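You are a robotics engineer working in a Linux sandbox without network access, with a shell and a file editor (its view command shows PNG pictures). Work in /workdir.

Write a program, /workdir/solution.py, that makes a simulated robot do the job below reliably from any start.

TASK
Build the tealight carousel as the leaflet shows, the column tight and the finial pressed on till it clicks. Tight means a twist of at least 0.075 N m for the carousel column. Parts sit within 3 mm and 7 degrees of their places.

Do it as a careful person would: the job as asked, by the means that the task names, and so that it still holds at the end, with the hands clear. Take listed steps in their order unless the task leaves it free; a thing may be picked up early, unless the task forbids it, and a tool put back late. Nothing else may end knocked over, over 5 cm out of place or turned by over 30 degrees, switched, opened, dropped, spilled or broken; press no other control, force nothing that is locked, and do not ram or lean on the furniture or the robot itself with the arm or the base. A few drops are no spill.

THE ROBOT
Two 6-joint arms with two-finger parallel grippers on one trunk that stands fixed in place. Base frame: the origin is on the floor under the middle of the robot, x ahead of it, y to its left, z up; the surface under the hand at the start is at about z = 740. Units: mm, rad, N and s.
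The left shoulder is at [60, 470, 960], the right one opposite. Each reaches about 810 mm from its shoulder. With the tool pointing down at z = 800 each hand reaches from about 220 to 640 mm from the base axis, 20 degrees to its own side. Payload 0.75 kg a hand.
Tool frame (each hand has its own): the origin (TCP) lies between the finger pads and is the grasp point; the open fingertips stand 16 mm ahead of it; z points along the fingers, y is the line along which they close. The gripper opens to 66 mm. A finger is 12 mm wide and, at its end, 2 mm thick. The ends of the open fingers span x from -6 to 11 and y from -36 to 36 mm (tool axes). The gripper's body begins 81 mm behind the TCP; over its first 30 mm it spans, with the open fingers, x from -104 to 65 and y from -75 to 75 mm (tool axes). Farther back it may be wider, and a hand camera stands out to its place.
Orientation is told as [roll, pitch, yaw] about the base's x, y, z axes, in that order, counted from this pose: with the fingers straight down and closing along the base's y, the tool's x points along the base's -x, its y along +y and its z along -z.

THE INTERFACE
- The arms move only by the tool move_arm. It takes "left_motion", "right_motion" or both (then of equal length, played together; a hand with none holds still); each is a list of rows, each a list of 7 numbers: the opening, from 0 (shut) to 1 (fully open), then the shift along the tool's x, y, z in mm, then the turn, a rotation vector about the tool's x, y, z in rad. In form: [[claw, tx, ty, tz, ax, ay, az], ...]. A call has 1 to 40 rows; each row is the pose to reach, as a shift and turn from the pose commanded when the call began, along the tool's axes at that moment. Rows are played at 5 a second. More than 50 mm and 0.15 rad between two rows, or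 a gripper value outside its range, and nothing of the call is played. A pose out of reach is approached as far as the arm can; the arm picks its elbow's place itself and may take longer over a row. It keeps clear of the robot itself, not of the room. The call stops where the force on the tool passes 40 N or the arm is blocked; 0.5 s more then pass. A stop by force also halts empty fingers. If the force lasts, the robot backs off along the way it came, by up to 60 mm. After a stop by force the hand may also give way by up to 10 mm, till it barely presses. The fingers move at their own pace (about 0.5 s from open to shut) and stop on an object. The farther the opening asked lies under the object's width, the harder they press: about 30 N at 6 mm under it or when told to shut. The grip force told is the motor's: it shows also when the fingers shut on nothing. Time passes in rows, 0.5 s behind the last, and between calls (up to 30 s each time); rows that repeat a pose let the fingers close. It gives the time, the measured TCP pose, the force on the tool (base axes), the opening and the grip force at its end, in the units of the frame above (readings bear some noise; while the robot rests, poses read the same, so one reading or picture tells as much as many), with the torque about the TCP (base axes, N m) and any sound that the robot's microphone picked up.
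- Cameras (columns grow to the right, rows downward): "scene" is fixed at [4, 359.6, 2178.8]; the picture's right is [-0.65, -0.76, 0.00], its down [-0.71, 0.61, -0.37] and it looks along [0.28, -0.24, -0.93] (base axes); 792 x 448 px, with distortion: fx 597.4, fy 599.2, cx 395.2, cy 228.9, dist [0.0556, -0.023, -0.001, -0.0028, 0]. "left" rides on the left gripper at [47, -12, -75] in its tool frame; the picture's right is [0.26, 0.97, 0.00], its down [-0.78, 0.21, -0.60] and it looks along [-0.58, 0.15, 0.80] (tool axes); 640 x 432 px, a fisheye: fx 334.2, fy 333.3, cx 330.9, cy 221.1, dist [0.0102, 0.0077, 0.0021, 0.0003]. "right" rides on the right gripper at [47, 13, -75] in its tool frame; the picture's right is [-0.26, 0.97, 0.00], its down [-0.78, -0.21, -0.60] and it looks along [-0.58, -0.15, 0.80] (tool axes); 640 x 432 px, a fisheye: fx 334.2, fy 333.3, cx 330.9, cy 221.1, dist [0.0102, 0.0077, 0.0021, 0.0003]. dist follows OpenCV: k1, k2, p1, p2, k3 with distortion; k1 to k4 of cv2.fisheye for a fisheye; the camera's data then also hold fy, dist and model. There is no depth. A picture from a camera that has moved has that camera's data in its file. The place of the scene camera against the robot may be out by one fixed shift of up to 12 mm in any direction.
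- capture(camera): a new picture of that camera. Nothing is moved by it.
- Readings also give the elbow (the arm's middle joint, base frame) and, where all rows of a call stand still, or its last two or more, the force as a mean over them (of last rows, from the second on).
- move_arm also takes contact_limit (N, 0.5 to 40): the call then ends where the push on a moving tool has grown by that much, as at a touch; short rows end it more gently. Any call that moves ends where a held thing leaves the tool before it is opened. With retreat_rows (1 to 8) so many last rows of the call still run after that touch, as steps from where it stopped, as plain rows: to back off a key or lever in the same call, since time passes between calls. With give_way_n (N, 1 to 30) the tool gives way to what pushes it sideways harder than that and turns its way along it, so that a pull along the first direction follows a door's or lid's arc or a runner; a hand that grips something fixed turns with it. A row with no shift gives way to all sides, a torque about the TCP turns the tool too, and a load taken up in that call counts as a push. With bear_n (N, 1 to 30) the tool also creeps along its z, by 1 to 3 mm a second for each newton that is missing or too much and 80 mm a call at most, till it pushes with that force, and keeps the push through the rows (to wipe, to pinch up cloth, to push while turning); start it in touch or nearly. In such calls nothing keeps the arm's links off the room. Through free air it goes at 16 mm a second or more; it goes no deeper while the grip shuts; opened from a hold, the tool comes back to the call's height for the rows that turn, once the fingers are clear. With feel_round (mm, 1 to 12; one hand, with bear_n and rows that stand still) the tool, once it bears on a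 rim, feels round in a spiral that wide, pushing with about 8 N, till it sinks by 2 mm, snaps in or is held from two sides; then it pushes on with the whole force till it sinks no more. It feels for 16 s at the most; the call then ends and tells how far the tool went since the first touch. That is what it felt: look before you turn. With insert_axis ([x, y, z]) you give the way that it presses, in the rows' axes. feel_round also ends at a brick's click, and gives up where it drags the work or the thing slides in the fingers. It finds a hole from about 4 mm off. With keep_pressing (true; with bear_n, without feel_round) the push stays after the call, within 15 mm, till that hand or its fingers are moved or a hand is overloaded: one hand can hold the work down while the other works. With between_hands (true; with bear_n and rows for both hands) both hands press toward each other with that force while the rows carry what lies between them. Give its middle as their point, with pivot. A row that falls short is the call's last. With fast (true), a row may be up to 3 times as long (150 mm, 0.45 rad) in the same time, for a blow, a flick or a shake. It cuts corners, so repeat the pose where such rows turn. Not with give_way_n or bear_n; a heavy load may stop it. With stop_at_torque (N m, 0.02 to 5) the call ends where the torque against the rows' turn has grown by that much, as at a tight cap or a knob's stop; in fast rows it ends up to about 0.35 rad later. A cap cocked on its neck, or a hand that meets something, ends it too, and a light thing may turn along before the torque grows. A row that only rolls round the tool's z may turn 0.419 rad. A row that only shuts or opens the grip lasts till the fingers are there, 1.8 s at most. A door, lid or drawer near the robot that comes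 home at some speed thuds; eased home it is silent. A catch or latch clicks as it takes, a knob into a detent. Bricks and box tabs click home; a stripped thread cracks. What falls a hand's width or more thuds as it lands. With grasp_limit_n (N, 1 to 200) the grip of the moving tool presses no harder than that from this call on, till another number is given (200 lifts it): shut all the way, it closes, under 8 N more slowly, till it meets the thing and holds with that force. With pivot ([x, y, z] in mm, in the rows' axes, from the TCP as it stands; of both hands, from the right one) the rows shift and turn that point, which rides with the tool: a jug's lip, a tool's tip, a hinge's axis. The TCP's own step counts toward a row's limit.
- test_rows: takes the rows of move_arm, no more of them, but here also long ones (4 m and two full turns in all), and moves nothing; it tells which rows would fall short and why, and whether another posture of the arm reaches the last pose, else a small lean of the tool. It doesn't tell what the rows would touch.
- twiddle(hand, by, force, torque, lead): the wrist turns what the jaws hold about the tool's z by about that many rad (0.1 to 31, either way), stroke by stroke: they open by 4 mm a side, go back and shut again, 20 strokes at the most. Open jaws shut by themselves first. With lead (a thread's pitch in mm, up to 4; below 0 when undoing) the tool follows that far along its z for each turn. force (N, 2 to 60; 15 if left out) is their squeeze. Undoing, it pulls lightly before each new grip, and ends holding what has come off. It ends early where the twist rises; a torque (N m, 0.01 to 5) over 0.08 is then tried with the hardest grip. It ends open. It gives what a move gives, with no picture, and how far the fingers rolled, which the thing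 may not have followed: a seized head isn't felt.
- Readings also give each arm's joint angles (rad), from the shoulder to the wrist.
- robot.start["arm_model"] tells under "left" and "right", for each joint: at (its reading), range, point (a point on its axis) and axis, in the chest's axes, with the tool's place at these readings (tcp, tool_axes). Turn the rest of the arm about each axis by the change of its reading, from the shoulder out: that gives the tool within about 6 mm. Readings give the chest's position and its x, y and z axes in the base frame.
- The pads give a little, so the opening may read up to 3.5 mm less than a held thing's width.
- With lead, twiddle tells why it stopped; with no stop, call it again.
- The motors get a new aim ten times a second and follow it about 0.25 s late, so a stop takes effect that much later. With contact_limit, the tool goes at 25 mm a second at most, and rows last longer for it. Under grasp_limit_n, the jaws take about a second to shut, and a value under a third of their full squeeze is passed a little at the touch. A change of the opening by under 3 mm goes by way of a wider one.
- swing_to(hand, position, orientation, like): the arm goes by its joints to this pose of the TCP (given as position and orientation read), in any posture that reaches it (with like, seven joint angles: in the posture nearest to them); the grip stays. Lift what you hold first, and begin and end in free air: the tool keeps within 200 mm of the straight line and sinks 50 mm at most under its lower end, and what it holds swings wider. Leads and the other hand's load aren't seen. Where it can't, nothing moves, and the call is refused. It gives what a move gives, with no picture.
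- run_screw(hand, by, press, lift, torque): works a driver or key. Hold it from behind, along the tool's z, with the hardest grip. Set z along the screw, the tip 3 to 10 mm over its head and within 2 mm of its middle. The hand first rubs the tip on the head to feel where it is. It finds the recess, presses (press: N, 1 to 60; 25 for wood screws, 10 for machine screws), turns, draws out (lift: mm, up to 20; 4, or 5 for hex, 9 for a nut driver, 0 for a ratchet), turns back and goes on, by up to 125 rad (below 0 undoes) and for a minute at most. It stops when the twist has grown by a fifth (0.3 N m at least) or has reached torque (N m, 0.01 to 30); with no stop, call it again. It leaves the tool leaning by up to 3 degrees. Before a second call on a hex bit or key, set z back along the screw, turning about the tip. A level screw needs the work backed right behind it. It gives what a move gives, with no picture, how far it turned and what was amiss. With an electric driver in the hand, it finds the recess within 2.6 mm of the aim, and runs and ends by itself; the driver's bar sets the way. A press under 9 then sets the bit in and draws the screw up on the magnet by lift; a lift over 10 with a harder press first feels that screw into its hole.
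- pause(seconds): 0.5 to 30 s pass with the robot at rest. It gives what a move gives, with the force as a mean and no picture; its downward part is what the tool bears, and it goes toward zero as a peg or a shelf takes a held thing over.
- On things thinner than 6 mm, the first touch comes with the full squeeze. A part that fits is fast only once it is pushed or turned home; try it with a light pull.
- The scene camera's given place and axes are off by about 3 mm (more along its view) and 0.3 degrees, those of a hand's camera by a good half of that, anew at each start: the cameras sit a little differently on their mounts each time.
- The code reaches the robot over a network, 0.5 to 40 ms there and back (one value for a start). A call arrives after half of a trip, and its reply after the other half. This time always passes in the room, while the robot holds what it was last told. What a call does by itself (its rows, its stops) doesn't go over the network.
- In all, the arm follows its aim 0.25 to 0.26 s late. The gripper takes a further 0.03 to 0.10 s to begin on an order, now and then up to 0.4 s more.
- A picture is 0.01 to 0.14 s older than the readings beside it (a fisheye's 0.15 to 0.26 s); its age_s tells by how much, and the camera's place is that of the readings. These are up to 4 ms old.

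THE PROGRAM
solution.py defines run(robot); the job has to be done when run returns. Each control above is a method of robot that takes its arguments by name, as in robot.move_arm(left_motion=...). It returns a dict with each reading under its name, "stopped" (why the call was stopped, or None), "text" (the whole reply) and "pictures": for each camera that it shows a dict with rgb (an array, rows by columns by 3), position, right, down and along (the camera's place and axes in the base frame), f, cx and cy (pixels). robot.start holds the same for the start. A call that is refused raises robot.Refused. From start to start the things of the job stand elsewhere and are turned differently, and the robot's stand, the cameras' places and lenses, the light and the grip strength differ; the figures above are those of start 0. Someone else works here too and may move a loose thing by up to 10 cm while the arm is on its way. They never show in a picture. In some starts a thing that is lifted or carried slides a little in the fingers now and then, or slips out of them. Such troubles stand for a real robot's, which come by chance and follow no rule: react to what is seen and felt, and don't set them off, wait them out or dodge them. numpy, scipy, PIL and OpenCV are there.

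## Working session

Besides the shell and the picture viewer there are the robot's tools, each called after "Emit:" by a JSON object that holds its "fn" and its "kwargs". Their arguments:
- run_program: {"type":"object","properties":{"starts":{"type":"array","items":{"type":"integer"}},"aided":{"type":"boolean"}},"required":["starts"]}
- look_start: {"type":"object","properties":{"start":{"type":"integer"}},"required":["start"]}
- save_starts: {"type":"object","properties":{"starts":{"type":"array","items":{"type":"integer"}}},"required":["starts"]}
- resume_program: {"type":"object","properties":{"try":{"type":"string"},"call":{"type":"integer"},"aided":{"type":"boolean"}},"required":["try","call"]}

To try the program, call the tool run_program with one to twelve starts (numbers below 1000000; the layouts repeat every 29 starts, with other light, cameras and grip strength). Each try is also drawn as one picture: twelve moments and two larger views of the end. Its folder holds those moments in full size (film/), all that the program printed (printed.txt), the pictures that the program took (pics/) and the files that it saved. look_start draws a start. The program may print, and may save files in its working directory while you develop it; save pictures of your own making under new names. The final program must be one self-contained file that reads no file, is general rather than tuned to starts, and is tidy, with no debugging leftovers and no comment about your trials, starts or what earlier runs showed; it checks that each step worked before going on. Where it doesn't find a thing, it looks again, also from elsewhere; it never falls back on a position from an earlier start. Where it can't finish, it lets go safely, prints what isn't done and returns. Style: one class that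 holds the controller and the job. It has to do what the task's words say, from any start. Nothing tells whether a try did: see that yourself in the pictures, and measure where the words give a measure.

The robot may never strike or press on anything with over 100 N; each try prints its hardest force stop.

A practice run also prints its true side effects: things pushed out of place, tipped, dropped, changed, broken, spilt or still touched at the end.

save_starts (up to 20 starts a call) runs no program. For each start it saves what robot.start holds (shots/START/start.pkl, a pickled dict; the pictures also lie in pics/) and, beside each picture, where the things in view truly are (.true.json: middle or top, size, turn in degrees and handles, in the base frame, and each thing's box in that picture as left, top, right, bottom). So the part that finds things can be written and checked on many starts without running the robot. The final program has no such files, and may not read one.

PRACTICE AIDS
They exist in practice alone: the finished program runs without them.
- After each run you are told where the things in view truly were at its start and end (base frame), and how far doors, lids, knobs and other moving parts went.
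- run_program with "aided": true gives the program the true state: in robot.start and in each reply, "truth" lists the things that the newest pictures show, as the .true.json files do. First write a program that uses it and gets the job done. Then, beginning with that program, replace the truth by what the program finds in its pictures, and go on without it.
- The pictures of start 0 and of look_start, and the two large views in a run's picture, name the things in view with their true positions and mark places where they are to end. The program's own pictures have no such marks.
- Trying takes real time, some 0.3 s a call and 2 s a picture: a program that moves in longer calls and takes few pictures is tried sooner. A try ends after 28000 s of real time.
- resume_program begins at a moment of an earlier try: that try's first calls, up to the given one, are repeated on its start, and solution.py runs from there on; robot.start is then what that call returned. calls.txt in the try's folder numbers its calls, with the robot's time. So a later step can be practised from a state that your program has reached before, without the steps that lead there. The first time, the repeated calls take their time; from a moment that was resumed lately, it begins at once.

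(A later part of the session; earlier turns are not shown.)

```bash
cd /workdir && ls -la solution.py sol.py good_044.py && cmp solution.py good_044.py && wc -l src/*.py && cat src/d_plan.py
```

```text
-rw-r--r-- 1 agent agent 122937 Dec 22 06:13 good_044.py
-rw-r--r-- 1 agent agent 122937 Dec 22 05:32 sol.py
-rw-r--r-- 1 agent agent 122937 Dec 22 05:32 solution.py
   331 src/a_head.py
   168 src/b1_shapes.py
    67 src/b2_parts.py
    30 src/b3_sight.py
   200 src/b3x_colour.py
   185 src/b4_reach.py
   273 src/c_ctrl.py
   299 src/cf_find.py
   333 src/d_plan.py
   191 src/e_hand.py
   257 src/f_job.py
  2334 total

    # ------------------------------------------------------------ keeping clear
    def ground(self, points, margin=1.0):
        """The height of the table, the mat or the carousel's flat tops under points."""
        height = np.where((np.abs(points[..., :2] - self.mat) < MAT_HALF + margin).all(-1), MAT_Z, TABLE_Z)
        for thing in self.things:
            if thing.fitted and thing.kind in TOPS:
                radius, top = TOPS[thing.kind]
                over = np.square(points[..., :2] - thing.pose[:2, 3]).sum(-1) < (radius + margin) ** 2
                height = np.maximum(height, over * (thing.pose[2, 3] + top))
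        return height

    def pose_of(self, thing):
        """A thing's pose, whether it lies or is held."""
        return thing.pose if thing.hand is None else self.tool(thing.hand) @ self.arms[thing.hand].grip

    def obstacles(self, skipped=()):
        """Points on all that stands on the table, but the skipped things."""
        return np.vstack([carry(thing.pose, SHAPES[thing.kind].hull) for thing in self.things
                          if thing.hand is None and not any(thing is other for other in skipped)]
                         + [STAND, carry(self.leaflet, LEAFLET.hull)])

    def arm_points(self, hand):
        """Points on a hand, its forearm and what it holds."""
        arm = self.arms[hand]
        joints = arm_chain(hand, arm.q)[1]
        parts = hand_parts(hand, self.tool(hand), arm.width)
        parts += [(SHAPES[arm.load.kind], self.pose_of(arm.load))] if arm.load else []
        forearm = np.linspace(joints[2], joints[4], 20)[:, None] + ARM_RADIUS * np.r_[np.eye(3), -np.eye(3)]
        return np.vstack([carry(pose, shape.hull) for shape, pose in parts] + [forearm.reshape(-1, 3)])

    def room(self, hand, tool, width, points):
        """How far a hand at this pose keeps from points and from the ground."""
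        corners = FINGER + [0, width / 2, 0]
        fingers = carry(tool, np.concatenate([corners, corners * [1, -1, 1]]))
        return min(hand_room(hand, tool, width, points), 2 * (fingers[:, 2] - self.ground(fingers)).min(),
                   (HAND_BODY[hand].corners @ tool[2, :3]).min() + tool[2, 3] - MAT_Z - 5)

    def way_to(self, hand, goal):
        """Joint readings that lead to goal over what is in the way, as low as is safe."""
        arm, points = self.arms[hand], np.vstack([self.obstacles(), self.arm_points(OTHER[hand])])
        tree = cKDTree(points)
        width = max(arm.width, arm.claw * FULL_OPENING * (arm.load is None))
        load = carry(arm.grip, SHAPES[arm.load.kind].hull[::6]) if arm.load else NOTHING

        def room_at(q):
            tool, joints = self.tool(hand, q), arm_chain(hand, q)[1]
            carried = carry(tool, load)
            return tool[:3, 3], min(
                self.room(hand, tool, width, points), carried[:, 2].min(initial=1e4) - MAT_Z,
                tree.query(carried, distance_upper_bound=40)[0].min(initial=40),
                tree.query(np.linspace(joints[2], joints[4], 12), distance_upper_bound=90)[0].min() - ARM_RADIUS)

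        def exits(q):
            return ([(lift, [q - lift * SHOULDER_STEP]) for lift in (0, .06, .12, .2, .3, .45)]
                    + [(.5, [q + step, q + step - .3 * SHOULDER_STEP]) for step in SIDE_STEPS])

        ends, best = [room_at(arm.q), room_at(goal)], (-np.inf, 0, None)
        for _, corners in sorted(((a + b + max(a, b), [arm.q, *out, *back[::-1], goal])
                                  for (a, out), (b, back) in product(exits(arm.q), exits(goal))),
                                 key=lambda way: way[0]):
            samples = np.vstack([np.linspace(a, b, int(np.abs((b - a) * [25, 25, 20, 10, 10, 6]).max()) + 2)[1:]
                                 for a, b in zip(corners, corners[1:])])
            spare = least = np.inf
            for q in samples[np.argsort(np.arange(len(samples)) % 4, kind='stable')]:
                place, room = room_at(q)
                least = min(least, room)
                needed = min(22, *(free - 2 + .2 * np.linalg.norm(place - end) for end, free in ends))
                spare = min(spare, room - needed)
                if spare <= min(best[0], 0):
                    break
            if spare > 0:
                return corners[1:]
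            best = max(best, (spare, least, corners[1:]), key=lambda option: option[0])
        if best[1] < min(0, *(free - 4 for _, free in ends)):
            raise Trouble('the way is blocked')
        return best[2]

    def go_to(self, hand, pose):
        """Goes to a true pose over what is in the way."""
        goal = self.joints_for(hand, pose)
        if goal is None:
            raise Trouble('a place is out of reach')
        if not self.arms[hand].aim_known:
            self.swing(hand, self.arms[hand].q)
        if not self.follow(hand, self.way_to(hand, goal)):
            raise Trouble('the arm was stopped on its way')

    def park(self, hand):
        """Takes a hand out of the way."""
        if np.linalg.norm(difference(PARKED[hand], self.tool(hand))[:3]) > 60:
            self.go_to(hand, PARKED[hand])

    def travel(self, hand, pose):
        """Takes a hand to a true pose, with the other one out of its way."""
        self.park(OTHER[hand])
        self.go_to(hand, pose)

    # ---------------------------------------------------------- choosing grasps
    def reach_costs(self, hand, tools, ways):
        """Joint angles for true tool poses, and how awkward they are there and ways further."""
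        arm = self.arms[hand]
        zeros = arm.errors[:6]
        tools = shift(*-arm.errors[16:19]) @ tools
        q, costs = postures(hand, tools, zeros)
        for way in ways:
            moved = tools.copy()
            moved[:, :3, 3] += way
            further, cost = postures(hand, moved, zeros)
            costs = np.where(np.abs(further - q).max(1) < 1, np.maximum(costs, .5 * cost), np.inf)
        return q, costs

    def picks(self, thing, hand, uses):
        """The ways in which a hand can reach a thing where it lies, for one of these uses."""
        found, spins = [], GRASPS[thing.kind][1]
        for use in uses:
            tools = thing.pose @ spins @ use.grasp.pose
            if use.cost < np.inf and tools[:, 2, 2].min() < -.45:
                costs = self.reach_costs(hand, tools, [-use.grasp.approach * tools[:, :3, 2], 30 * UP])[1]
                costs += use.cost + use.grasp.cost + 2 * (1 + tools[:, 2, 2])
                costs += 3 * sum(pick.hand == hand and pick.grasp is use.grasp for pick in self.setbacks)
                found += [Record(thing=thing, hand=hand, use=use, grasp=use.grasp, cost=costs[i],
                                 held_at=spins[i] @ use.grasp.pose)
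                          for i in np.flatnonzero((costs < np.inf) & (tools[:, 2, 2] < -.45))]
        return found

    def opening_for(self, hand, tool, width, points):
        """The best opening with which to come at a grasp, and the cost of how tight that is."""
        options = []
        shut = self.room(hand, tool, width, points)
        for gap in (7, 4.5, 2.5) if shut > -1 else ():
            opening = min(width + 2 * gap, FULL_OPENING)
            room = min(shut, *(self.room(hand, tool @ shift(z=-back), opening, points) + back / 20
                               for back in (0, 18, 40)))
            options.append((tightness(room) + tightness(gap) / 2, opening))
            if room > gap:
                break
        return min(options, default=(np.inf, FULL_OPENING))

    def best_setting(self, hand, grip, width, goals, over, points, later=0.0):
        """Of the poses goals, which cost so much later, the one in which a hand can best put what
        it holds by grip, coming down from over mm above; with its cost."""
        tools = goals @ inverse(grip)
        costs = self.reach_costs(hand, tools, [(over + 20) * UP, -25 * tools[:, :3, 2]])[1]
        costs += 2 * (1 + tools[:, 2, 2]) + later
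        best = (np.inf, None)
        for i in np.argsort(costs)[:30]:
            if costs[i] + .3 >= best[0]:
                break
            room = self.room(hand, tools[i], width + 6, points)
            if costs[i] + tightness(room) < best[0]:
                room = min(room, self.room(hand, tools[i] @ shift(z=-20), width + 6, points),
                           self.room(hand, shift(z=over) @ tools[i], width, points))
            if costs[i] + tightness(room) < best[0]:
                eye, sight = carry(tools[i], [MOUNT[hand][:3, 3], TIP])
                share = np.clip((points - eye) @ (sight - eye) / ((sight - eye) @ (sight - eye)), 0, .8)
                hidden = np.linalg.norm(eye + share[:, None] * (sight - eye) - points, axis=1).min(initial=99) < 7
                best = min(best, (costs[i] + tightness(room) + 2 * hidden, goals[i]), key=lambda option: option[0])
        return best

    def best_pick(self, things, uses, limit=70.0):
        """The cheapest grasp of any of the things. uses holds, for each hand and grasp that is
        of use, what is done with it and what that costs. None if all cost more than limit."""
        options = [pick for thing in things for hand in HANDS for pick in self.picks(thing, hand, uses[hand])]
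        points, best = {id(thing): near(self.obstacles([thing]), thing.pose, 330) for thing in things}, None
        for pick in sorted(options, key=lambda option: option.cost):
            if pick.cost + 1 >= limit:
                break
            tight, pick.opening = self.opening_for(pick.hand, pick.thing.pose @ pick.held_at, pick.grasp.width,
                                                   points[id(pick.thing)])
            pick.cost += tight
            if pick.cost < limit:
                best, limit = pick, pick.cost
        return best

    def free_seats(self, kind):
        """The poses that a further part of this kind may take in the carousel."""
        seat = SEATS[kind]
        places = [place for place in self.parts(seat.host)[0].pose @ seat.places
                  if all(np.linalg.norm(part.pose[:3, 3] - place[:3, 3]) > 9 for part in self.parts(kind, True))]
        return (np.array(places)[:, None] @ seat.spins).reshape(-1, 4, 4)

    def seat_costs(self, kind, hand):
        """How awkward it is at best for a hand to reach each of the free seats of a kind."""
        goals = self.free_seats(kind)
        costs = np.min([self.reach_costs(hand, goals @ grasp.pose, [40 * UP])[1]
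                        for grasp in GRASPS[kind][0] if grasp.fits], 0)
        spins = len(SEATS[kind].spins)
        return costs.reshape(-1, spins).min(1).repeat(spins).clip(0, 8)

    def best_seat(self, hand, kind, grip, width, points):
        """The free seat that a hand should fill, with its cost; it leaves the other hand those that suit it."""
        theirs = self.seat_costs(kind, OTHER[hand]) * any(
            SIDE[hand] * thing.pose[1, 3] < 0 for thing in self.parts(kind, False) if not thing.hand)
        return self.best_setting(hand, grip, width, self.free_seats(kind), SEATS[kind].over, points,
                                 theirs.max() - theirs)

    def fittings(self, kind):
        """For each hand, the grasps by which it can fit a part of this kind."""
        goals = self.free_seats(kind)
        points = near(self.obstacles(), goals[0] @ shift(z=80), 330)
        return {hand: [Record(grasp=grasp, landings=None, cost=self.best_setting(
            hand, inverse(grasp.pose), grasp.width, goals, SEATS[kind].over, points)[0])
            for grasp in GRASPS[kind][0] if grasp.fits] for hand in HANDS}

    def pick_costs(self, poses, uses, points):
        """What it would cost to pick a part up from each of these poses, alike but for their turn."""
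        options = [(np.full(len(poses), np.inf), None, None)]
        for hand, use in ((hand, use) for hand in HANDS for use in uses[hand] if use.cost < 40):
            tools = poses @ use.grasp.pose
            if tools[0, 2, 2] < -.45:
                cost = self.reach_costs(hand, tools, [-use.grasp.approach * tools[:, :3, 2]])[1]
                options.append((cost + use.cost + use.grasp.cost + 2 * (1 + tools[0, 2, 2])
                                + self.opening_for(hand, tools[0], use.grasp.width, NOTHING)[0], hand, use.grasp))
        costs = np.array([option[0] for option in options])
        for i, best in enumerate(costs.argmin(0)):
            if best:
                _, hand, grasp = options[best]
                costs[:, i] += tightness(hand_room(hand, poses[i] @ grasp.pose, grasp.width + 14, points))
        return costs.min(0)

    def landings(self, thing, goal=None):
        """For each way in which a part may rest: poses on roomy spots of the mat in which it may
        be laid down so, and what they cost later. goal is where the base has yet to be slid."""
        bases = [base.pose[:2, 3] for base in self.parts('base')] or [self.mat]
        way = np.linspace(bases[0], bases[0] if goal is None else goal, 8)
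        taken = cKDTree(np.unique(self.obstacles([thing])[:, :2] // 3, axis=0) * 3 + 1.5)
        spots = self.mat + np.mgrid[-150:151:15, -360:361:15].reshape(2, -1).T
        cells, found = (spots - self.mat) // 45 @ [100, 1], []
        for rank, rests in enumerate(RESTS[thing.kind][:3]):
            corners = carry(rests[0], SHAPES[thing.kind].skin)[:, :2]
            outline = np.array([corners[(corners @ side[:2]).argmax()] for side in ring(1, 0, 12)] + [(0, 0)])
            points = spots[:, None, None] + outline @ YAWS[:, :2, :2].transpose(0, 2, 1)
            gap = np.linalg.norm(points - way[-1], axis=-1).min(-1)
            room = np.min([taken.query(points)[0].min(-1), cKDTree(way).query(points)[0].min(-1) - 92,
                           gap - KEEP_OFF.get(thing.kind, 0),
                           2 * (MAT_HALF - np.abs(points - self.mat)).min((-1, -2))], axis=0)
            costs = np.where(room > 8, 16 * np.exp(-room / 9), np.inf)
            costs += np.clip(CROWDED[thing.kind] - gap, 0, None) / 15 + 10 * rank
            order = np.argsort(np.minimum(costs, 40).mean(1))
            best = [i for i in order[np.unique(cells[order], return_index=True)[1]] if costs[i].min() < np.inf]
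            if best:
                found.append(Record(rests=rests, later=costs[best].ravel(),
                                    poses=np.vstack([shift(*spots[i], MAT_Z) @ YAWS for i in best])))
        if not found:
            raise Trouble(f'there is no room for the {thing.kind}')
        return found

    def best_release(self, hand, kind, grip, width, landing, points):
        """The best pose in which a hand can let go of what it holds by grip for a landing, with its cost."""
        options = []
        for rest in landing.rests:
            tool = landing.poses[0] @ rest @ inverse(grip)
            for fall in FALLS if tool[2, 2] < -.05 else ():
                if self.room(hand, shift(z=fall) @ tool, width + 14, NOTHING) > 4:
                    drop = (fall + carry(rest, SHAPES[kind].middle)[2]) / 8 if kind == 'vane' else 2 * fall
                    options.append((drop + 3 * (1 + tool[2, 2]), shift(z=fall) @ rest))
                    break
        if not options:
            return np.inf, None
        cost, release = min(options, key=lambda option: option[0])
        more, goal = self.best_setting(hand, grip, width, landing.poses @ release, 10, points, landing.later)
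        return cost + more, goal

    def relays(self, thing, uses, goal=None):
        """The grasps by which a hand can lay a part down so that it can be picked up for one of
        these uses, at once or after it has been laid down once more."""
        kind, landings, points = thing.kind, self.landings(thing, goal), self.obstacles([thing])
        laid = {hand: [] for hand in HANDS}
        for landing in landings:
            later = self.pick_costs(landing.poses @ landing.rests[0],
                                    {hand: uses[hand] + laid[hand] for hand in HANDS}, points)
            if kind != 'vane' and is_level(landing.rests[0]):
                later = later.reshape(-1, len(YAWS)).min(1).repeat(len(YAWS))
            landing.later = later + landing.later - landing.later.min()
            for hand, grasp in product(HANDS, GRASPS[kind][0]) if landing.later.min() < np.inf else ():
                cost = self.best_release(hand, kind, inverse(grasp.held), grasp.width, landing, points)[0]
                laid[hand].append(Record(grasp=grasp, landings=landings, cost=RELAY_COST + cost))
        return laid

    def plan_pick(self, kind, limit):
        """The best pick of a loose part of this kind: to fit it if that costs under limit, or else
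        to lay it down better; None if there is none. A part that the growing carousel would cover goes first."""
        uses, middle = self.fittings(kind), self.parts('base')[0].pose[:2, 3]

        def gap(thing):
            return np.linalg.norm(carry(thing.pose, SHAPES[kind].hull)[:, :2] - middle, axis=1).min()

        loose = sorted(self.parts(kind, False), key=gap)
        for things in ([thing for thing in loose[:1] if gap(thing) < CROWDED[kind]], loose):
            pick = self.best_pick(things, uses, limit)
            for thing in things if not pick else ():
                laid = self.relays(thing, uses)
                pick = self.best_pick([thing], {hand: uses[hand] + laid[hand] for hand in HANDS},
                                      pick.cost if pick else limit + 54) or pick
                if pick and pick.cost < 30:
                    break
            if pick:
                return pick
        return None

    def clearing_pick(self, thing, goal):
        """The best pick to lay a thing down clear of the way that the base takes to goal."""
        uses = [Record(grasp=grasp, cost=0.0) for grasp in GRASPS[thing.kind][0] if grasp.fits]
        return self.best_pick([thing], self.relays(thing, dict.fromkeys(HANDS, uses), goal))

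    def base_goal(self, base):
        """Where the base should stand for both hands to reach over it and one of them straight
        down on the column; with the things that are in its way there."""
        spots = np.array([(self.mat[0] + x, y) for x in range(-102, 1, 6) for y in range(-90, 91, 6)]
                         + [base.pose[:2, 3]])
        over = np.array([frame(DOWN, [x, y, MAT_Z + BASE_TOP + 105]) for x, y in spots])
        reach = {hand: np.min([self.reach_costs(hand, over @ spin, [-35 * UP])[1] for spin in turns(6)], 0)
                 for hand in HANDS}
        farthest = np.max([np.linalg.norm(spots - SHOULDER[hand][:2], axis=1) for hand in HANDS], 0)
        costs = (np.minimum(*reach.values()) + np.square((farthest - 555).clip(0) / 16)
                 + (self.mat[0] - 84 - spots[:, 0]).clip(0) / 20
                 + np.linalg.norm(spots - base.pose[:2, 3], axis=1).clip(0, 10) / 10)
        ways = spots - base.pose[:2, 3]
        blocks = []
        for thing in self.things:
            if thing is not base and not thing.fitted:
                points = carry(thing.pose, SHAPES[thing.kind].hull[::8])[:, :2] - base.pose[:2, 3]
                along = np.clip(ways @ points.T / ((ways * ways).sum(1)[:, None] + 1e-9), 0, 1)
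                room = np.linalg.norm(points - along[..., None] * ways[:, None], axis=2).min(1) - 90
                hit = room < min(7, np.linalg.norm(points, axis=1).min() - 91)
                hit |= np.linalg.norm(points - ways[:, None], axis=2).min(1) < KEEP_OFF.get(thing.kind, 0)
                costs += np.where(hit, {'vane': 8, **{kind: np.inf for kind, _, _ in RACKS}}.get(thing.kind, 3), 0)
                blocks.append((thing, hit))
        best = costs.argmin()
        if costs[best] == np.inf:
            raise Trouble('there is no room for the base')
        return spots[best], [thing for thing, hit in blocks if hit[best]]
```

```bash
cd /workdir && cat t23.py; echo ------; cat t24.py; ps aux | grep python | head
```

```text
import sys; sys.path.insert(0,'/workdir')
from t6 import *
import copy,time
def load(f):
    s=CarouselBuilder.__new__(CarouselBuilder); vars(s).update(pickle.load(open('/workdir/runs/'+f+'.pkl','rb'))); s.setbacks=[]; return s
def roll(t): return np.degrees(np.arctan2(t.pose[2,1],t.pose[2,2]))
def chain(s,most=12):
    out=[]
    for attempt in range(most):
        pick=s.plan_pick('vane',16+8*attempt)
        if not pick: out.append('-'); continue
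        t=pick.thing; s.setbacks.append(pick)
        if not pick.use.landings: return out+['FIT %s %.0f'%(pick.hand[0],pick.cost)]
        grip=inverse(pick.grasp.held); pts=s.obstacles([t]); L=pick.use.landings
        as_held=Record(rests=[resting('vane',t.pose[:3,:3])],poses=L[0].poses,later=min(np.min(l.later) for l in L)+45)
        o=[s.best_release(pick.hand,'vane',grip,pick.grasp.width,l,pts) for l in L+[as_held]]
        i=int(np.argmin([x[0] for x in o])); g=o[i][1]
        if g is None: return out+['nowhere']
        l=(L+[as_held])[i]; j=np.argmin([np.linalg.norm(difference(p@r,g)*[1,1,0,50,50,50]) for p in l.poses for r in l.rests])
        t.pose=l.poses[j//len(l.rests)]@l.rests[0]
        out.append('%s%.0f>%d(%.0f,%.0f;%.0f)'%(pick.hand[0],pick.cost,i,*t.pose[:2,3],roll(t)))
    return out+['FAILED']
if __name__=='__main__':
  for a in range(0,360,int(sys.argv[2])):
    s=load(sys.argv[1]); hub=s.parts('hub')[0]; s.put_at(hub,hub.pose@frame(rot_z(np.radians(a))))
    u=s.fittings('vane'); t0=time.time()
    print('seat %4.0f'%np.degrees(yaw_of(s.free_seats('vane')[0])),*['%s %.0f'%(h[0],min(x.cost for x in u[h])) for h in HANDS],*chain(s),'%.0fs'%(time.time()-t0),flush=True)
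------
from t23 import *
s=load('041_start1019/m20'); hub=s.parts('hub')[0]; s.put_at(hub,hub.pose@frame(rot_z(np.radians(30))))
print(chain(s,1)); t=s.parts('vane',False)[0]; print(t.pose[:3,3].round(),np.degrees(yaw_of(t.pose)).round())
u=s.fittings('vane'); laid=s.relays(t,u)
G=GRASPS['vane'][0]; gi={id(g):i for i,g in enumerate(G)}
for l in laid['right'][0].landings: i=l.later.argmin(); print('landing roll %.0f'%np.degrees(np.arctan2(l.rests[0][2,1],l.rests[0][2,2])),len(l.rests),'later %.1f'%l.later.min(),l.poses[i][:2,3],'%.0f'%np.degrees(yaw_of(l.poses[i])),(l.later<np.inf).sum())
for h in HANDS:
    print(h,'uses',sorted((round(x.cost),gi[id(x.grasp)]) for x in laid[h] if x.cost<np.inf)[:12])
    P=sorted(s.picks(t,h,u[h]+laid[h]),key=lambda p:p.cost)[:6]; pts=near(s.obstacles([t]),t.pose,330)
    for p in P: print('   ',gi[id(p.grasp)],'use %.1f cost %.1f'%(p.use.cost,p.cost),'tight %.1f'%s.opening_for(h,t.pose@p.held_at,p.grasp.width,pts)[0],'room %.1f'%s.room(h,t.pose@p.held_at,p.grasp.width,pts),'hand_room %.1f'%hand_room(h,t.pose@p.held_at,p.grasp.width+14,pts))
agent     6898  0.0  0.0   4320  2604 ?        S    06:26   0:00 grep python
```

```bash
cd /workdir && cat src/f_job.py
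```

```text
    # ------------------------------------------------------------------ the job
    def work(self):
        """Does the job, or else tells what is left undone; the hands end empty and out of the way."""
        try:
            self.build()
            print('The carousel is built.')
        except Exception as error:
            print(f'Given up: {error}. Not done: {", ".join(self.undone()) or "the last check"}.')
        if self.mat is not None:
            self.let_go()

    def let_go(self):
        """Lays down what the hands hold and takes them out of the way, as far as that works."""
        def tried(step, *arguments):
            try:
                step(*arguments)
            except (Trouble, self.robot.Refused) as trouble:
                print(f'While letting go: {trouble}.')

        tried(self.recover)
        for hand in HANDS:
            if self.arms[hand].load:
                tried(self.release, hand)
            tried(self.park, hand)

    def build(self):
        """Does step after step, each anew after a trouble, as long as the work gets on."""
        self.find_mat()
        for hand in HANDS:
            self.swing(hand, arm_joints(hand, PARKED[hand]))
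        self.search()
        attempt = 0
        for _ in range(MOST_STEPS):
            before = self.undone()
            try:
                self.recover()
                if self.advance(attempt):
                    return
            except (Trouble, self.robot.Refused) as trouble:
                self.note(trouble)
            attempt = 0 if len(self.undone()) < len(before) else attempt + 1
            if attempt == MOST_ATTEMPTS:
                break
        raise Trouble('no try worked')

    def undone(self):
        """What is left to do, in the leaflet's order."""
        steps = []
        for kind, count in KIT.items():
            steps += [kind] * (count - len(self.parts(kind, True)))
            if kind == 'column' and not self.tight:
                steps.append('tightening')
        return steps

    def advance(self, attempt):
        """Does the next step. Tells whether the job is done."""
        step = next(iter(self.undone()), None)
        if step is None:
            self.inspect()
        elif step == 'base':
            self.place_base()
        elif step == 'tightening':
            self.tighten()
        else:
            self.add(step, attempt)
        return step is None

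    @staticmethod
    def note(trouble):
        """Tells why a step is tried again."""
        print(f'Trying again: {trouble}.')

    def recover(self):
        """Empties the hands after a trouble, and finds what has been lost."""
        for hand, arm in self.arms.items():
            if not arm.load:
                continue
            if not self.holds(hand, arm.grasp):
                self.search(self.forget(arm.load))
            elif self.seat_of(arm.load) is None:
                self.lay_down(hand, self.landings(arm.load))
            else:
                self.release(hand)

    def place_base(self):
        """Slides the base by its stud to where the hands can work on it."""
        if not self.parts('base'):
            return self.search()
        base = self.parts('base')[0]
        goal, in_the_way = self.base_goal(base)
        way = goal - base.pose[:2, 3]
        for thing in in_the_way:
            pick = self.clearing_pick(thing, goal)
            self.grab(pick)
            self.lift(pick.hand)
            self.lay_down(pick.hand, pick.use.landings)
        if np.linalg.norm(way) < 9:
            base.fitted = True
            return
        moved, points = shift(*way) @ base.pose @ turns(24), self.obstacles([base])
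        uses = {hand: [Record(grasp=grasp,
                              cost=self.best_setting(hand, inverse(grasp.pose), grasp.width, moved, 0, points)[0])
                       for grasp in GRASPS['base'][0] if grasp.fits] for hand in HANDS}
        pick = self.best_pick([base], uses)
        self.grab(pick)
        self.move(pick.hand, shift(*(way + 4 * unit(way))) @ self.tool(pick.hand), 6)
        self.release(pick.hand)
        base.pose = frame(rot_z(yaw_of(base.pose)), [*base.pose[:2, 3], MAT_Z])
        if not self.confirm(base, self.look(pick.hand), LEVEL * 2, (20, 14, 8, 5, 3, 2)):
            self.lose(base, 'the base has not come along')
        base.fitted = np.linalg.norm(goal - base.pose[:2, 3]) < 12

    def add(self, kind, attempt):
        """Fits one more part of a kind, or else lays one down so that it can be fitted."""
        if kind in self.missing() and not self.parts(kind, False):
            self.search()
        pick = self.plan_pick(kind, 16 + 8 * attempt)
        if not pick:
            for thing in self.parts(kind, False):
                self.search(self.forget(thing))
            raise Trouble(f'no {kind} can be grasped')
        hand, thing = pick.hand, pick.thing
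        self.setbacks.append(pick)
        self.grab(pick)
        seat = self.seat_of(thing)
        if seat is None:
            self.lift(hand)
            if pick.use.landings:
                return self.lay_down(hand, pick.use.landings)
            seat = self.fit(hand)
        else:
            self.press_down(hand, seat, 3 + attempt / 2)
            if SEATS[kind].clicks and not self.clicked:
                raise Trouble(f'the {kind} has not clicked')
        self.release(hand)
        thing.pose, thing.fitted = seat, True
        view = self.look(hand)
        self.see_rotors(view)
        self.check_seat(thing, [view], MOST_TILT + .02 * attempt)
        self.setbacks.clear()

    def see_rotors(self, view):
        """Corrects the poses of the carousel, its deck and its hub by a view."""
        self.see_carousel(view)
        for kind in ROTORS:
            for rotor in self.parts(kind, True):
                self.see_rotor(rotor, view)

    def check_seat(self, thing, views, tilt=2 * MOST_TILT):
        """Makes sure that a fitted part sits in its place; if not, it counts as loose again."""
        for more in (True, True, False):
            seen = judge(thing.kind, thing.pose, views, self.screens(thing), SEATED)
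            off = difference(seen.pose, thing.pose)
            if seen.trust > TRUST and off[2] < SEATS[thing.kind].slack and np.linalg.norm(off[3:5]) < tilt:
                if thing.kind == 'column':
                    thing.pose = thing.pose @ frame(rot_z(off[5]))
                return
            for view in self.view_of(carry(thing.pose, SHAPES[thing.kind].middle), 190, views) if more else ():
                self.see_rotors(view)
                views = views[-1:] + [view]
        thing.fitted = False
        if seen.trust <= TRUST:
            self.lose(thing, f'the {thing.kind} is not in its place')
        self.put_at(thing, seen.pose)
        raise Trouble(f'the {thing.kind} is not fully in')

    def inspect(self):
        """Looks at the carousel from three sides, and closer at each part that seems amiss."""
        middle, views = self.parts('base')[0].pose[:3, 3] + 70 * UP, []
        for _ in range(3):
            for view in self.view_of(middle, 270, views):
                self.see_rotors(view)
                views.append(view)
        for thing in [thing for thing in self.things if thing.fitted and thing.kind in SEATS]:
            seen = judge(thing.kind, thing.pose, views, self.screens(thing), SEATED)
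            if seen.count > 60 and seen.trust < .3 or seen.trust > SURE and (seen.pose - thing.pose)[2, 3] > 3:
                self.check_seat(thing, views)

    def tighten(self):
        """Screws the column on from straight above, pressing so that the base cannot turn along."""
        column = self.parts('column')[0]
        grasps, options = turns(8) @ SPANNER.pose, []
        for hand in HANDS:
            q, costs = self.reach_costs(hand, column.pose @ grasps, [APPROACH * UP])
            options += zip(costs + 20 * (q[:, 5] + STROKE / 2) ** 2, [hand] * 8, grasps)
        cost, hand, held_at = min(options, key=lambda option: option[0])
        if cost == np.inf:
            raise Trouble('the column is out of reach')
        self.close_in(Record(hand=hand, thing=column, grasp=SPANNER, held_at=held_at, opening=44.0))
        self.relax(hand)
        twist = self.screw(hand)
        self.relax(hand)
        self.set_claw(hand, 44)
        self.back_off(hand, APPROACH)
        self.see_carousel(self.look(hand), turned=True)
        self.tight = twist >= TWIST

    def screw(self, hand):
        """Turns the column stroke by stroke till it is tight. Gives the last twist in N m, less
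        what the wrist takes to turn it while it runs free. A slight twist has to be felt twice."""
        arm, torques, felt = self.arms[hand], [], False
        start = arm.aim
        for stroke in range(8):
            self.set_claw(hand, 0)
            if not self.holds(hand, SPANNER):
                break
            for turn in np.linspace(0, STROKE, 17)[1:]:
                press = .018 + .005 * max(stroke - 4, 0) + .008 * felt
                if not self.play(hand, [start + press * SHOULDER_STEP + turn * ROLL]):
                    return 0.0
                torques.append(self.reply[hand + '_wrist_torque'][2])
                twist = torques[-1] - min(np.median(torques + [.1] * 4), .14)
                if twist >= (TWIST if felt else 1.5 * TWIST):
                    return twist
                felt = felt or twist >= TWIST
            self.play(hand, [start + STROKE * ROLL])
            self.set_claw(hand, 44)
            self.play(hand, [start])
        return 0.0

    def see_carousel(self, view, turned=False):
        """Corrects the pose of the carousel by a view; it may have been turned far."""
        base = self.parts('base')[0]
        if turned:
            screens = self.screens(base, *self.parts('tealight', True))
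            self.put_at(base, self.spun('base', base.pose, [view], screens))
        shown = len(visible_edges(view, SHAPES['base'], base.pose, self.screens(base)))
        covered = self.parts('deck', True)
        if shown <= 25 or self.confirm(base, view, UNTURNED if covered else LEVEL):
            return
        if shown > 60 or not covered:
            self.lose(base, 'the carousel has been moved')

    def find_carousel(self):
        """Finds the base again, with all that is fitted to it."""
        base, views = self.parts('base')[0], []
        built, self.nudged_rotors = [thing for thing in self.things if thing.fitted], set(ROTORS)
        for _ in range(4):
            views += self.view_of(base.pose[:3, 3], 330, views)
            places = np.array([shift(x, y) @ base.pose for x in range(-120, 121, 6) for y in range(-120, 121, 6)])
            merits = sum(colour_scores(views, SHAPES[thing.kind], places @ inverse(base.pose) @ thing.pose, 60)[0]
                         for thing in built if thing.kind in TOPS)
            before = base.pose
            self.put_at(base, fit_edges(views, SHAPES['base'], places[np.argmax(merits)], LEVEL, (12, 8, 5))[0])
            screens = self.screens(base, *self.parts('tealight', True))
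            seen = judge('base', self.spun('base', base.pose, views, screens), views, self.screens(base), LEVEL)
            if len(views) > 1 and seen.trust > SURE:
                turned = wrap(yaw_of(seen.pose) - yaw_of(before), np.pi / 2)
                return self.put_at(base, frame(rot_z(yaw_of(before) + turned), [*seen.pose[:2, 3], MAT_Z]))
            self.put_at(base, before)
        raise Trouble('the carousel is not found')


def run(robot):
    """Builds the carousel."""
    CarouselBuilder(robot).work()
```

```bash
cd /workdir && cat src/e_hand.py; cat src/b2_parts.py; cat build.sh; cat t6.py | head -20
```

```text
    # ----------------------------------------------------------------- handling
    def lose(self, thing, why):
        """Looks for a thing that is not where it was believed to be, and ends the step."""
        if thing.kind == 'base' and thing.fitted:
            self.find_carousel()
        else:
            self.search(self.forget(thing))
        raise Trouble(why)

    def close_in(self, pick):
        """Brings the open fingers round a thing, after a look at whether it is still there."""
        hand, thing, arm = pick.hand, pick.thing, self.arms[pick.hand]
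        arm.claw = pick.opening / FULL_OPENING
        planned = thing.pose @ pick.held_at
        self.travel(hand, planned @ shift(z=-pick.grasp.approach))
        if thing.fitted:
            self.see_carousel(self.look(hand))
        elif not self.confirm(thing, self.look(hand)):
            self.lose(thing, f'the {thing.kind} is no longer there')
        pose = thing.pose @ pick.held_at
        if np.linalg.norm(difference(pose, planned) * [1, 1, 1, 40, 40, 40]) > 8:
            raise Trouble(f'the {thing.kind} has moved')
        nearby = pose @ shift(z=24 - pick.grasp.approach)
        self.move(hand, nearby @ shift(z=-5), 12)
        self.settle(hand, nearby, TIP, pose[:3, 2])
        self.settle(hand, pose, TIP, pose[:3, 2], 7)
        if np.linalg.norm(carry(pose, TIP) - carry(self.tool(hand), TIP)) > 3.5:
            self.back_off(hand, pick.grasp.approach)
            raise Trouble(f'the fingers do not get round the {thing.kind}')

    def grab(self, pick):
        """Takes hold of a thing."""
        if pick is None:
            raise Trouble('a thing cannot be grasped')
        hand, thing, arm = pick.hand, pick.thing, self.arms[pick.hand]
        self.close_in(pick)
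        self.set_claw(hand, 0)
        if not self.holds(hand, pick.grasp):
            self.set_claw(hand, pick.opening)
            self.back_off(hand, pick.grasp.approach)
            self.lose(thing, f'the fingers missed the {thing.kind}')
        seen = inverse(self.tool(hand)) @ thing.pose @ pick.held_at
        pinched = carry(seen, TIP - 4 * UP) * [1, 0, 1]
        arm.grip = about(TIP - 4 * UP, rot_y(turn_of(seen[:3, :3])[1])[None], pinched)[0] @ inverse(pick.held_at)
        arm.grip = arm.grip @ pick.grasp.pose @ inverse(pick.grasp.held)
        arm.load, arm.grasp, arm.seen_at, thing.hand = thing, pick.grasp, np.inf, hand

    def holds(self, hand, grasp):
        """Whether the shut fingers stand as far apart as a grasp needs."""
        return grasp.least < self.arms[hand].width < grasp.width + 2.5

    def lift(self, hand):
        """Lifts what a hand has taken and looks how it lies in the fingers."""
        load, height = self.pose_of(self.arms[hand].load), 28.0
        for column in self.parts('column', True):
            if np.linalg.norm((load - column.pose)[:2, 3]) < 45:
                height = max(height, (column.pose - load)[2, 3] + PIN_TOP + 20)
        self.rise(hand, height)
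        self.check_load(hand)

    def check_load(self, hand):
        """A picture that shows a hand's load in its fingers."""
        arm = self.arms[hand]
        if self.holds(hand, arm.grasp):
            view = self.look(hand)
            if self.confirm_load(hand, view):
                return view
            raise Trouble(f'the {arm.load.kind} has shifted in the fingers')
        raise Trouble(f'the {arm.load.kind} has slipped')

    def back_off(self, hand, distance):
        """Draws a hand back along its fingers as far as it reaches, and upward from there."""
        for share in (1, .6, .3, 0):
            path = self.line(hand, self.tool(hand) @ shift(z=-distance * share))
            if path:
                self.follow(hand, path, 10)
                break
        if share < 1:
            self.rise(hand, distance * (1 - share))

    def release(self, hand):
        """Opens the fingers as far as there is room and draws them away."""
        arm = self.arms[hand]
        thing = arm.load
        self.relax(hand)
        thing.pose = self.pose_of(thing)
        opening = self.opening_for(hand, self.tool(hand), arm.grasp.width,
                                   near(self.obstacles(), thing.pose, 250))[1]
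        arm.load = thing.hand = None
        self.set_claw(hand, min(opening, arm.grasp.width + 14))
        self.back_off(hand, arm.grasp.approach)

    def lay_down(self, hand, landings):
        """Lays a hand's load down for the best of the landings, or else as it is held, and looks how it lies."""
        arm = self.arms[hand]
        thing, points = arm.load, self.obstacles()
        as_held = Record(rests=[resting(thing.kind, self.pose_of(thing)[:3, :3])], poses=landings[0].poses,
                         later=min(np.min(landing.later) for landing in landings) + 45)
        _, goal = min((self.best_release(hand, thing.kind, arm.grip, arm.width, landing, points)
                       for landing in landings + [as_held]), key=lambda option: option[0])
        if goal is None:
            raise Trouble(f'there is no place for the {thing.kind}')
        pose = goal @ inverse(arm.grip)
        self.travel(hand, shift(z=25) @ pose)
        self.move(hand, shift(z=-1) @ pose, 5)
        self.release(hand)
        self.search(self.forget(thing))

    def seat_of(self, thing):
        """The free seat in whose opening a part stands so deep that it may be fast, or None."""
        if thing.kind not in SEATS or not self.parts(SEATS[thing.kind].host, True):
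            return None
        goals = self.free_seats(thing.kind)
        offs = np.array([difference(self.pose_of(thing), goal) for goal in goals])
        gaps = np.linalg.norm(offs * [1, 1, 0, 12, 12, 12], axis=1)
        inside = gaps.min() < 5 and -6 < offs[gaps.argmin(), 2] < SEATS[thing.kind].entry - 5
        return goals[gaps.argmin()] if inside else None

    def press_down(self, hand, goal, more_force):
        """Lowers a hand's load into the opening of its seat, towards the pose goal, till the arm
        leans on it. On the opening's rim it feels around. Gives what the load then lacks to be in."""
        arm = self.arms[hand]
        seat, offsets = SEATS[arm.load.kind], list(SPIRAL)
        pose, point = goal @ inverse(arm.grip), carry(arm.grip, seat.point)
        self.nudged_rotors = set(ROTORS)
        for _ in range(40):
            left, sideways = self.miss(hand, pose, point, -UP)
            inside, bearing = left < seat.entry - 3, self.leaning(hand) > seat.force + more_force
            home = left < -3 or inside and (bearing or seat.clicks and self.clicked)
            if home or bearing and (not offsets or left > seat.entry + 4):
                break
            aim = shift(*-sideways) @ pose if inside else shift(*offsets.pop(0)) @ pose if bearing else pose
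            step = 0 if bearing else np.clip(left, 2.5, 8) if inside and self.leaning(hand) < 1 else 2.5
            if not self.creep(hand, aim, point, -UP, step, free=left > seat.entry + 2):
                break
        return self.miss(hand, pose, point, -UP)[0]

    def fit(self, hand):
        """Puts a hand's load in its place in the carousel and keeps holding it there. Gives that place."""
        arm = self.arms[hand]
        kind, seat = arm.load.kind, SEATS[arm.load.kind]
        host, place = self.parts(seat.host)[0], None
        self.clicked = self.clicked and not seat.clicks

        def tool(height):
            return shift(z=height) @ host.pose @ place @ inverse(arm.grip)

        def come_to(height):
            self.move(hand, tool(height + 3), 6)
            self.settle(hand, tool(height), carry(arm.grip, seat.point), -UP)

        def miss():
            return self.miss(hand, tool(0), carry(arm.grip, seat.point), -UP)

        def look_again():
            """Looks at load and host; the other hand looks at a host that may have turned unseen."""
            blocked = self.leaning(hand) > BLOCKED
            if blocked:
                self.rise(hand, 15)
            view = self.check_load(hand)
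            self.see_carousel(view)
            if host.kind in ROTORS:
                self.see_rotor(host, view)
                if blocked or host.kind in self.nudged_rotors:
                    self.check_seat(host, [])
                    self.nudged_rotors.discard(host.kind)

        for attempt in range(8):
            if place is None or np.linalg.norm(miss()[1]) > 12:
                cost, goal = self.best_seat(hand, kind, arm.grip, arm.width, self.obstacles())
                if cost > 45:
                    raise Trouble(f'the {kind} cannot be fitted as it is held')
                place = inverse(host.pose) @ goal
                self.travel(hand, tool(seat.over + 18))
            else:
                if miss()[0] > seat.over + 8 > seat.entry + 8:
                    come_to(seat.over + 4)
                come_to(seat.entry + 4.5)
            look_again()
            if miss()[0] < seat.entry + 10 and np.linalg.norm(miss()[1]) < 3:
                left = self.press_down(hand, host.pose @ place, attempt / 2)
                if self.clicked if seat.clicks else left < seat.slack:
                    return host.pose @ place
                self.relax(hand)
                if left < seat.entry - 3 and not seat.clicks:
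                    self.check_load(hand)
                    if self.seat_of(arm.load) is not None:
                        return host.pose @ place
                self.rise(hand, max(seat.entry + 10 - miss()[0], 6), 6)
        raise Trouble(f'the {kind} does not go in')


# ---------------------------------------------------------- the kit and the hand
ANY, WOOD, PINK, RED, YELLOW, MINT, GREY, BRASS, TEAL, WHITE, GLARE = range(11)
BASE_TOP, RING_TOP = 22.0, 27.0
RINGS = ring(64, BASE_TOP, 4, np.pi / 4)
DECK_HOLES = ring(27, 12, 3)
HUB_HOLES = ring(19, 20, 6)
HOLES = {'deck': DECK_HOLES, 'hub': HUB_HOLES}
DECK_SEAT, SHAFT_TOP, PIN_TOP = 44.0, 90.0, 120.0


def prism(across_flats, height, sides):
    radius = across_flats / 2 / np.cos(np.pi / sides)
    return lathe([(radius, 0), (radius, height)], sides, np.pi / sides)


def square_hole(centre, yaw, side):
    return ring(side / 2 ** .5, centre[2], 4, yaw + np.pi / 4, centre)


BLADE = carry(frame(rot_x(.49), [0, 0, 7]), [(x, side * y, z) for side in (-1, 1) for z in (-.7, .7)
                                             for x, y in ((28, 8), (74, 25), (82, 22), (86, 10))])
SHAPES = {
    'base': make_shape(
        [(lathe([(90, 0), (90, 19), (87, BASE_TOP)], 48), WOOD), (lathe([(3.8, BASE_TOP), (3.8, 32.5)], 12), ANY)],
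        [ring(21.8, RING_TOP, 32, 0, centre) for centre in RINGS], 3),
    'tealight': make_shape([(lathe([(18.9, 0), (18.9, 15.5)], 32), YELLOW)]),
    'column': make_shape([(prism(25, 41.3, 8), GREY), (lathe([(7, 41), (7, SHAFT_TOP)]), GREY),
                          (lathe([(2.45, SHAFT_TOP), (2.45, 118.6), (1.5, 119.6)], 12), ANY)]),
    'deck': make_shape([(prism(73.8, 12, 6), MINT), (lathe([(12.4, 12), (12.4, 26)]), MINT)],
                       [ring(3.5, 12, 12, 0, centre) for centre in DECK_HOLES] + [ring(7.6, 26, 16)]),
    'tulip': make_shape([(lathe([(2, 0), (2.95, 1), (2.95, 9)], 12), ANY), (lathe([(5.9, 9), (7.5, 20.8)]), RED),
                         (lathe([(1.7, 20.8), (1.7, 27)], 8), ANY),
                         (lathe([(5.8, 27), (7.3, 32), (5.1, 38.7)]), RED)], spacing=1.5),
    'hub': make_shape([(prism(53.9, 20, 6), WOOD)],
                      [square_hole(centre, k * np.pi / 3, 7.6) for k, centre in enumerate(HUB_HOLES)]
                      + [ring(4, 20, 16)]),
    'vane': make_shape([(box((-4.9, 41.8), (-3.35, 3.35), (0, 12.8)), WOOD),
                        (np.vstack([box((-3.4, 3.4), (-3.35, 3.35), (-12.8, 0)),
                                    box((-2.6, 2.6), (-2.6, 2.6), (-13.9,))]), WOOD), (BLADE, PINK)]),
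    'finial': make_shape([(lathe([(8.4, 0), (8.4, 21), (5.2, 25.7), (.8, 28.5)]), BRASS)], spacing=1.5),
    'vane rack': make_shape([(box((-10, 10), (-75, 75), (0, 18)), WOOD)]
                            + [(box((10, 41), (y - 3.5, y + 3.5), (0, 18)), WOOD) for y in (-60, 0, 60)],
                            spacing=3),
    'tulip rack': make_shape([(box((-11, 11), (-64, 64), (0, 12)), WOOD)], spacing=3),
}

# The parts and their numbers, in the order of the leaflet's steps.
KIT = {'base': 1, 'tealight': 4, 'column': 1, 'deck': 1, 'tulip': 3, 'hub': 1, 'vane': 6, 'finial': 1}
# The radius and the height of the parts' flat tops, on which a thing may come to lie.
TOPS = {'base': (88, BASE_TOP), 'tealight': (18, 15.5), 'deck': (37, 12)}
# The racks that are built onto the mat, from its middle.
RACKS = (('vane rack', -90, 255), ('vane rack', -90, -255), ('tulip rack', 115, -290))
# The leaflet on its stand, and the wooden things drawn in its lower row.
LEAFLET = make_shape([(np.vstack([box((0, 150), (-210, 210), (0,)), box((150,), (-210, 210), (260,))]), ANY)],
                     spacing=6)
FIGURES = make_shape([(carry(frame(rot_y(-np.pi / 3)), lathe([(r, -1), (r, 0)], 12, 0, (x, y))), WOOD)
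                      for x, y, r in ((73, 161, 17), (38, 81, 20), (50, 0, 11), (55, -81, 21), (68, -161, 24))])

# The finger on the tool's +y side, as it is when the hand is shut.
FINGER = np.vstack([box((-1.5, 9), (0, 2.3), (16,)), box((-23, 18), (3, 20), (-26,)),
                    box((-33, 28), (3, 33), (-48,)), box((-27, 20), (3, 33), (-72,))])
# The stretches of its outline that its own camera sees against the room.
FINGER_OUTLINE = np.array([[(-.95, .04, 16), (-15.6, 3.96, -26)], [(8.83, 2.34, 16), (17.4, 19.8, -26)],
                           [(-.95, .04, 16), (8.83, .04, 16)]])
FINGERS = {side: make_shape([(FINGER * [1, side, 1], ANY)]) for side in (1, -1)}
cd /workdir; cat $(LC_ALL=C ls src/*.py) > sol.py
from vw import *
import time,sys,glob
NAMES={'beeswax tealight':'tealight','carousel base':'base','green deck':'deck','wooden tulip':'tulip','vane hub':'hub','card vane':'vane'}
import json
def truth(k): return json.load(open('shots/%d/pics/000_scene.true.json'%(int(k)%29)))['things']
def blank(mat):
    s=CarouselBuilder.__new__(CarouselBuilder); s.mat=mat; s.leaflet=shift(mat[0]+220,mat[1],740)
    s.things=[Record(kind=k,pose=shift(*(s.mat+[x,y]),MAT_Z),hand=None,fitted=False) for k,x,y in RACKS]
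    s.arms={h: Record(errors=np.zeros(len(ARM_SPREAD)),mount=MOUNT[h],q=arm_joints(h,PARKED[h]),claw=1.,width=66,load=None,sightings=0) for h in HANDS}
    return s
def detect(f):
    d=load_views(f); V=[v for v in d['views'] if v.on_grid] if 'arms' in d else [v for v in d['views'] if v.on_grid or getattr(v,'good',False)]; s=blank(d['mat']); g={h:np.ones(3,np.float32) for h in HANDS}
    for v in V: g[v.hand]=label_colours(v,s.mat,g[v.hand]); v.screens=hand_parts(v.hand,v.tool,v.width)[:2]
    t=time.time(); s.find_leaflet(V); s.take_stock(V); return s,V,d,s.missing(),time.time()-t
if __name__=='__main__':
  ims=[]
  for f in [g for k in sys.argv[2:] for g in sorted(glob.glob('runs/%s_start%s/survey.pkl'%(sys.argv[1],k)))[-1:]]:
    k=f.split('start')[1].split('/')[0]
    s,V,d,out,T=detect(f); tr=[(NAMES[t['name']],np.array(t['centre']),t) for t in truth(k) if t['name'] in NAMES]
    pickle.dump((s.mat,s.things,s.leaflet),open('v/stock%d.pkl'%(int(k)%29),'wb'))
```

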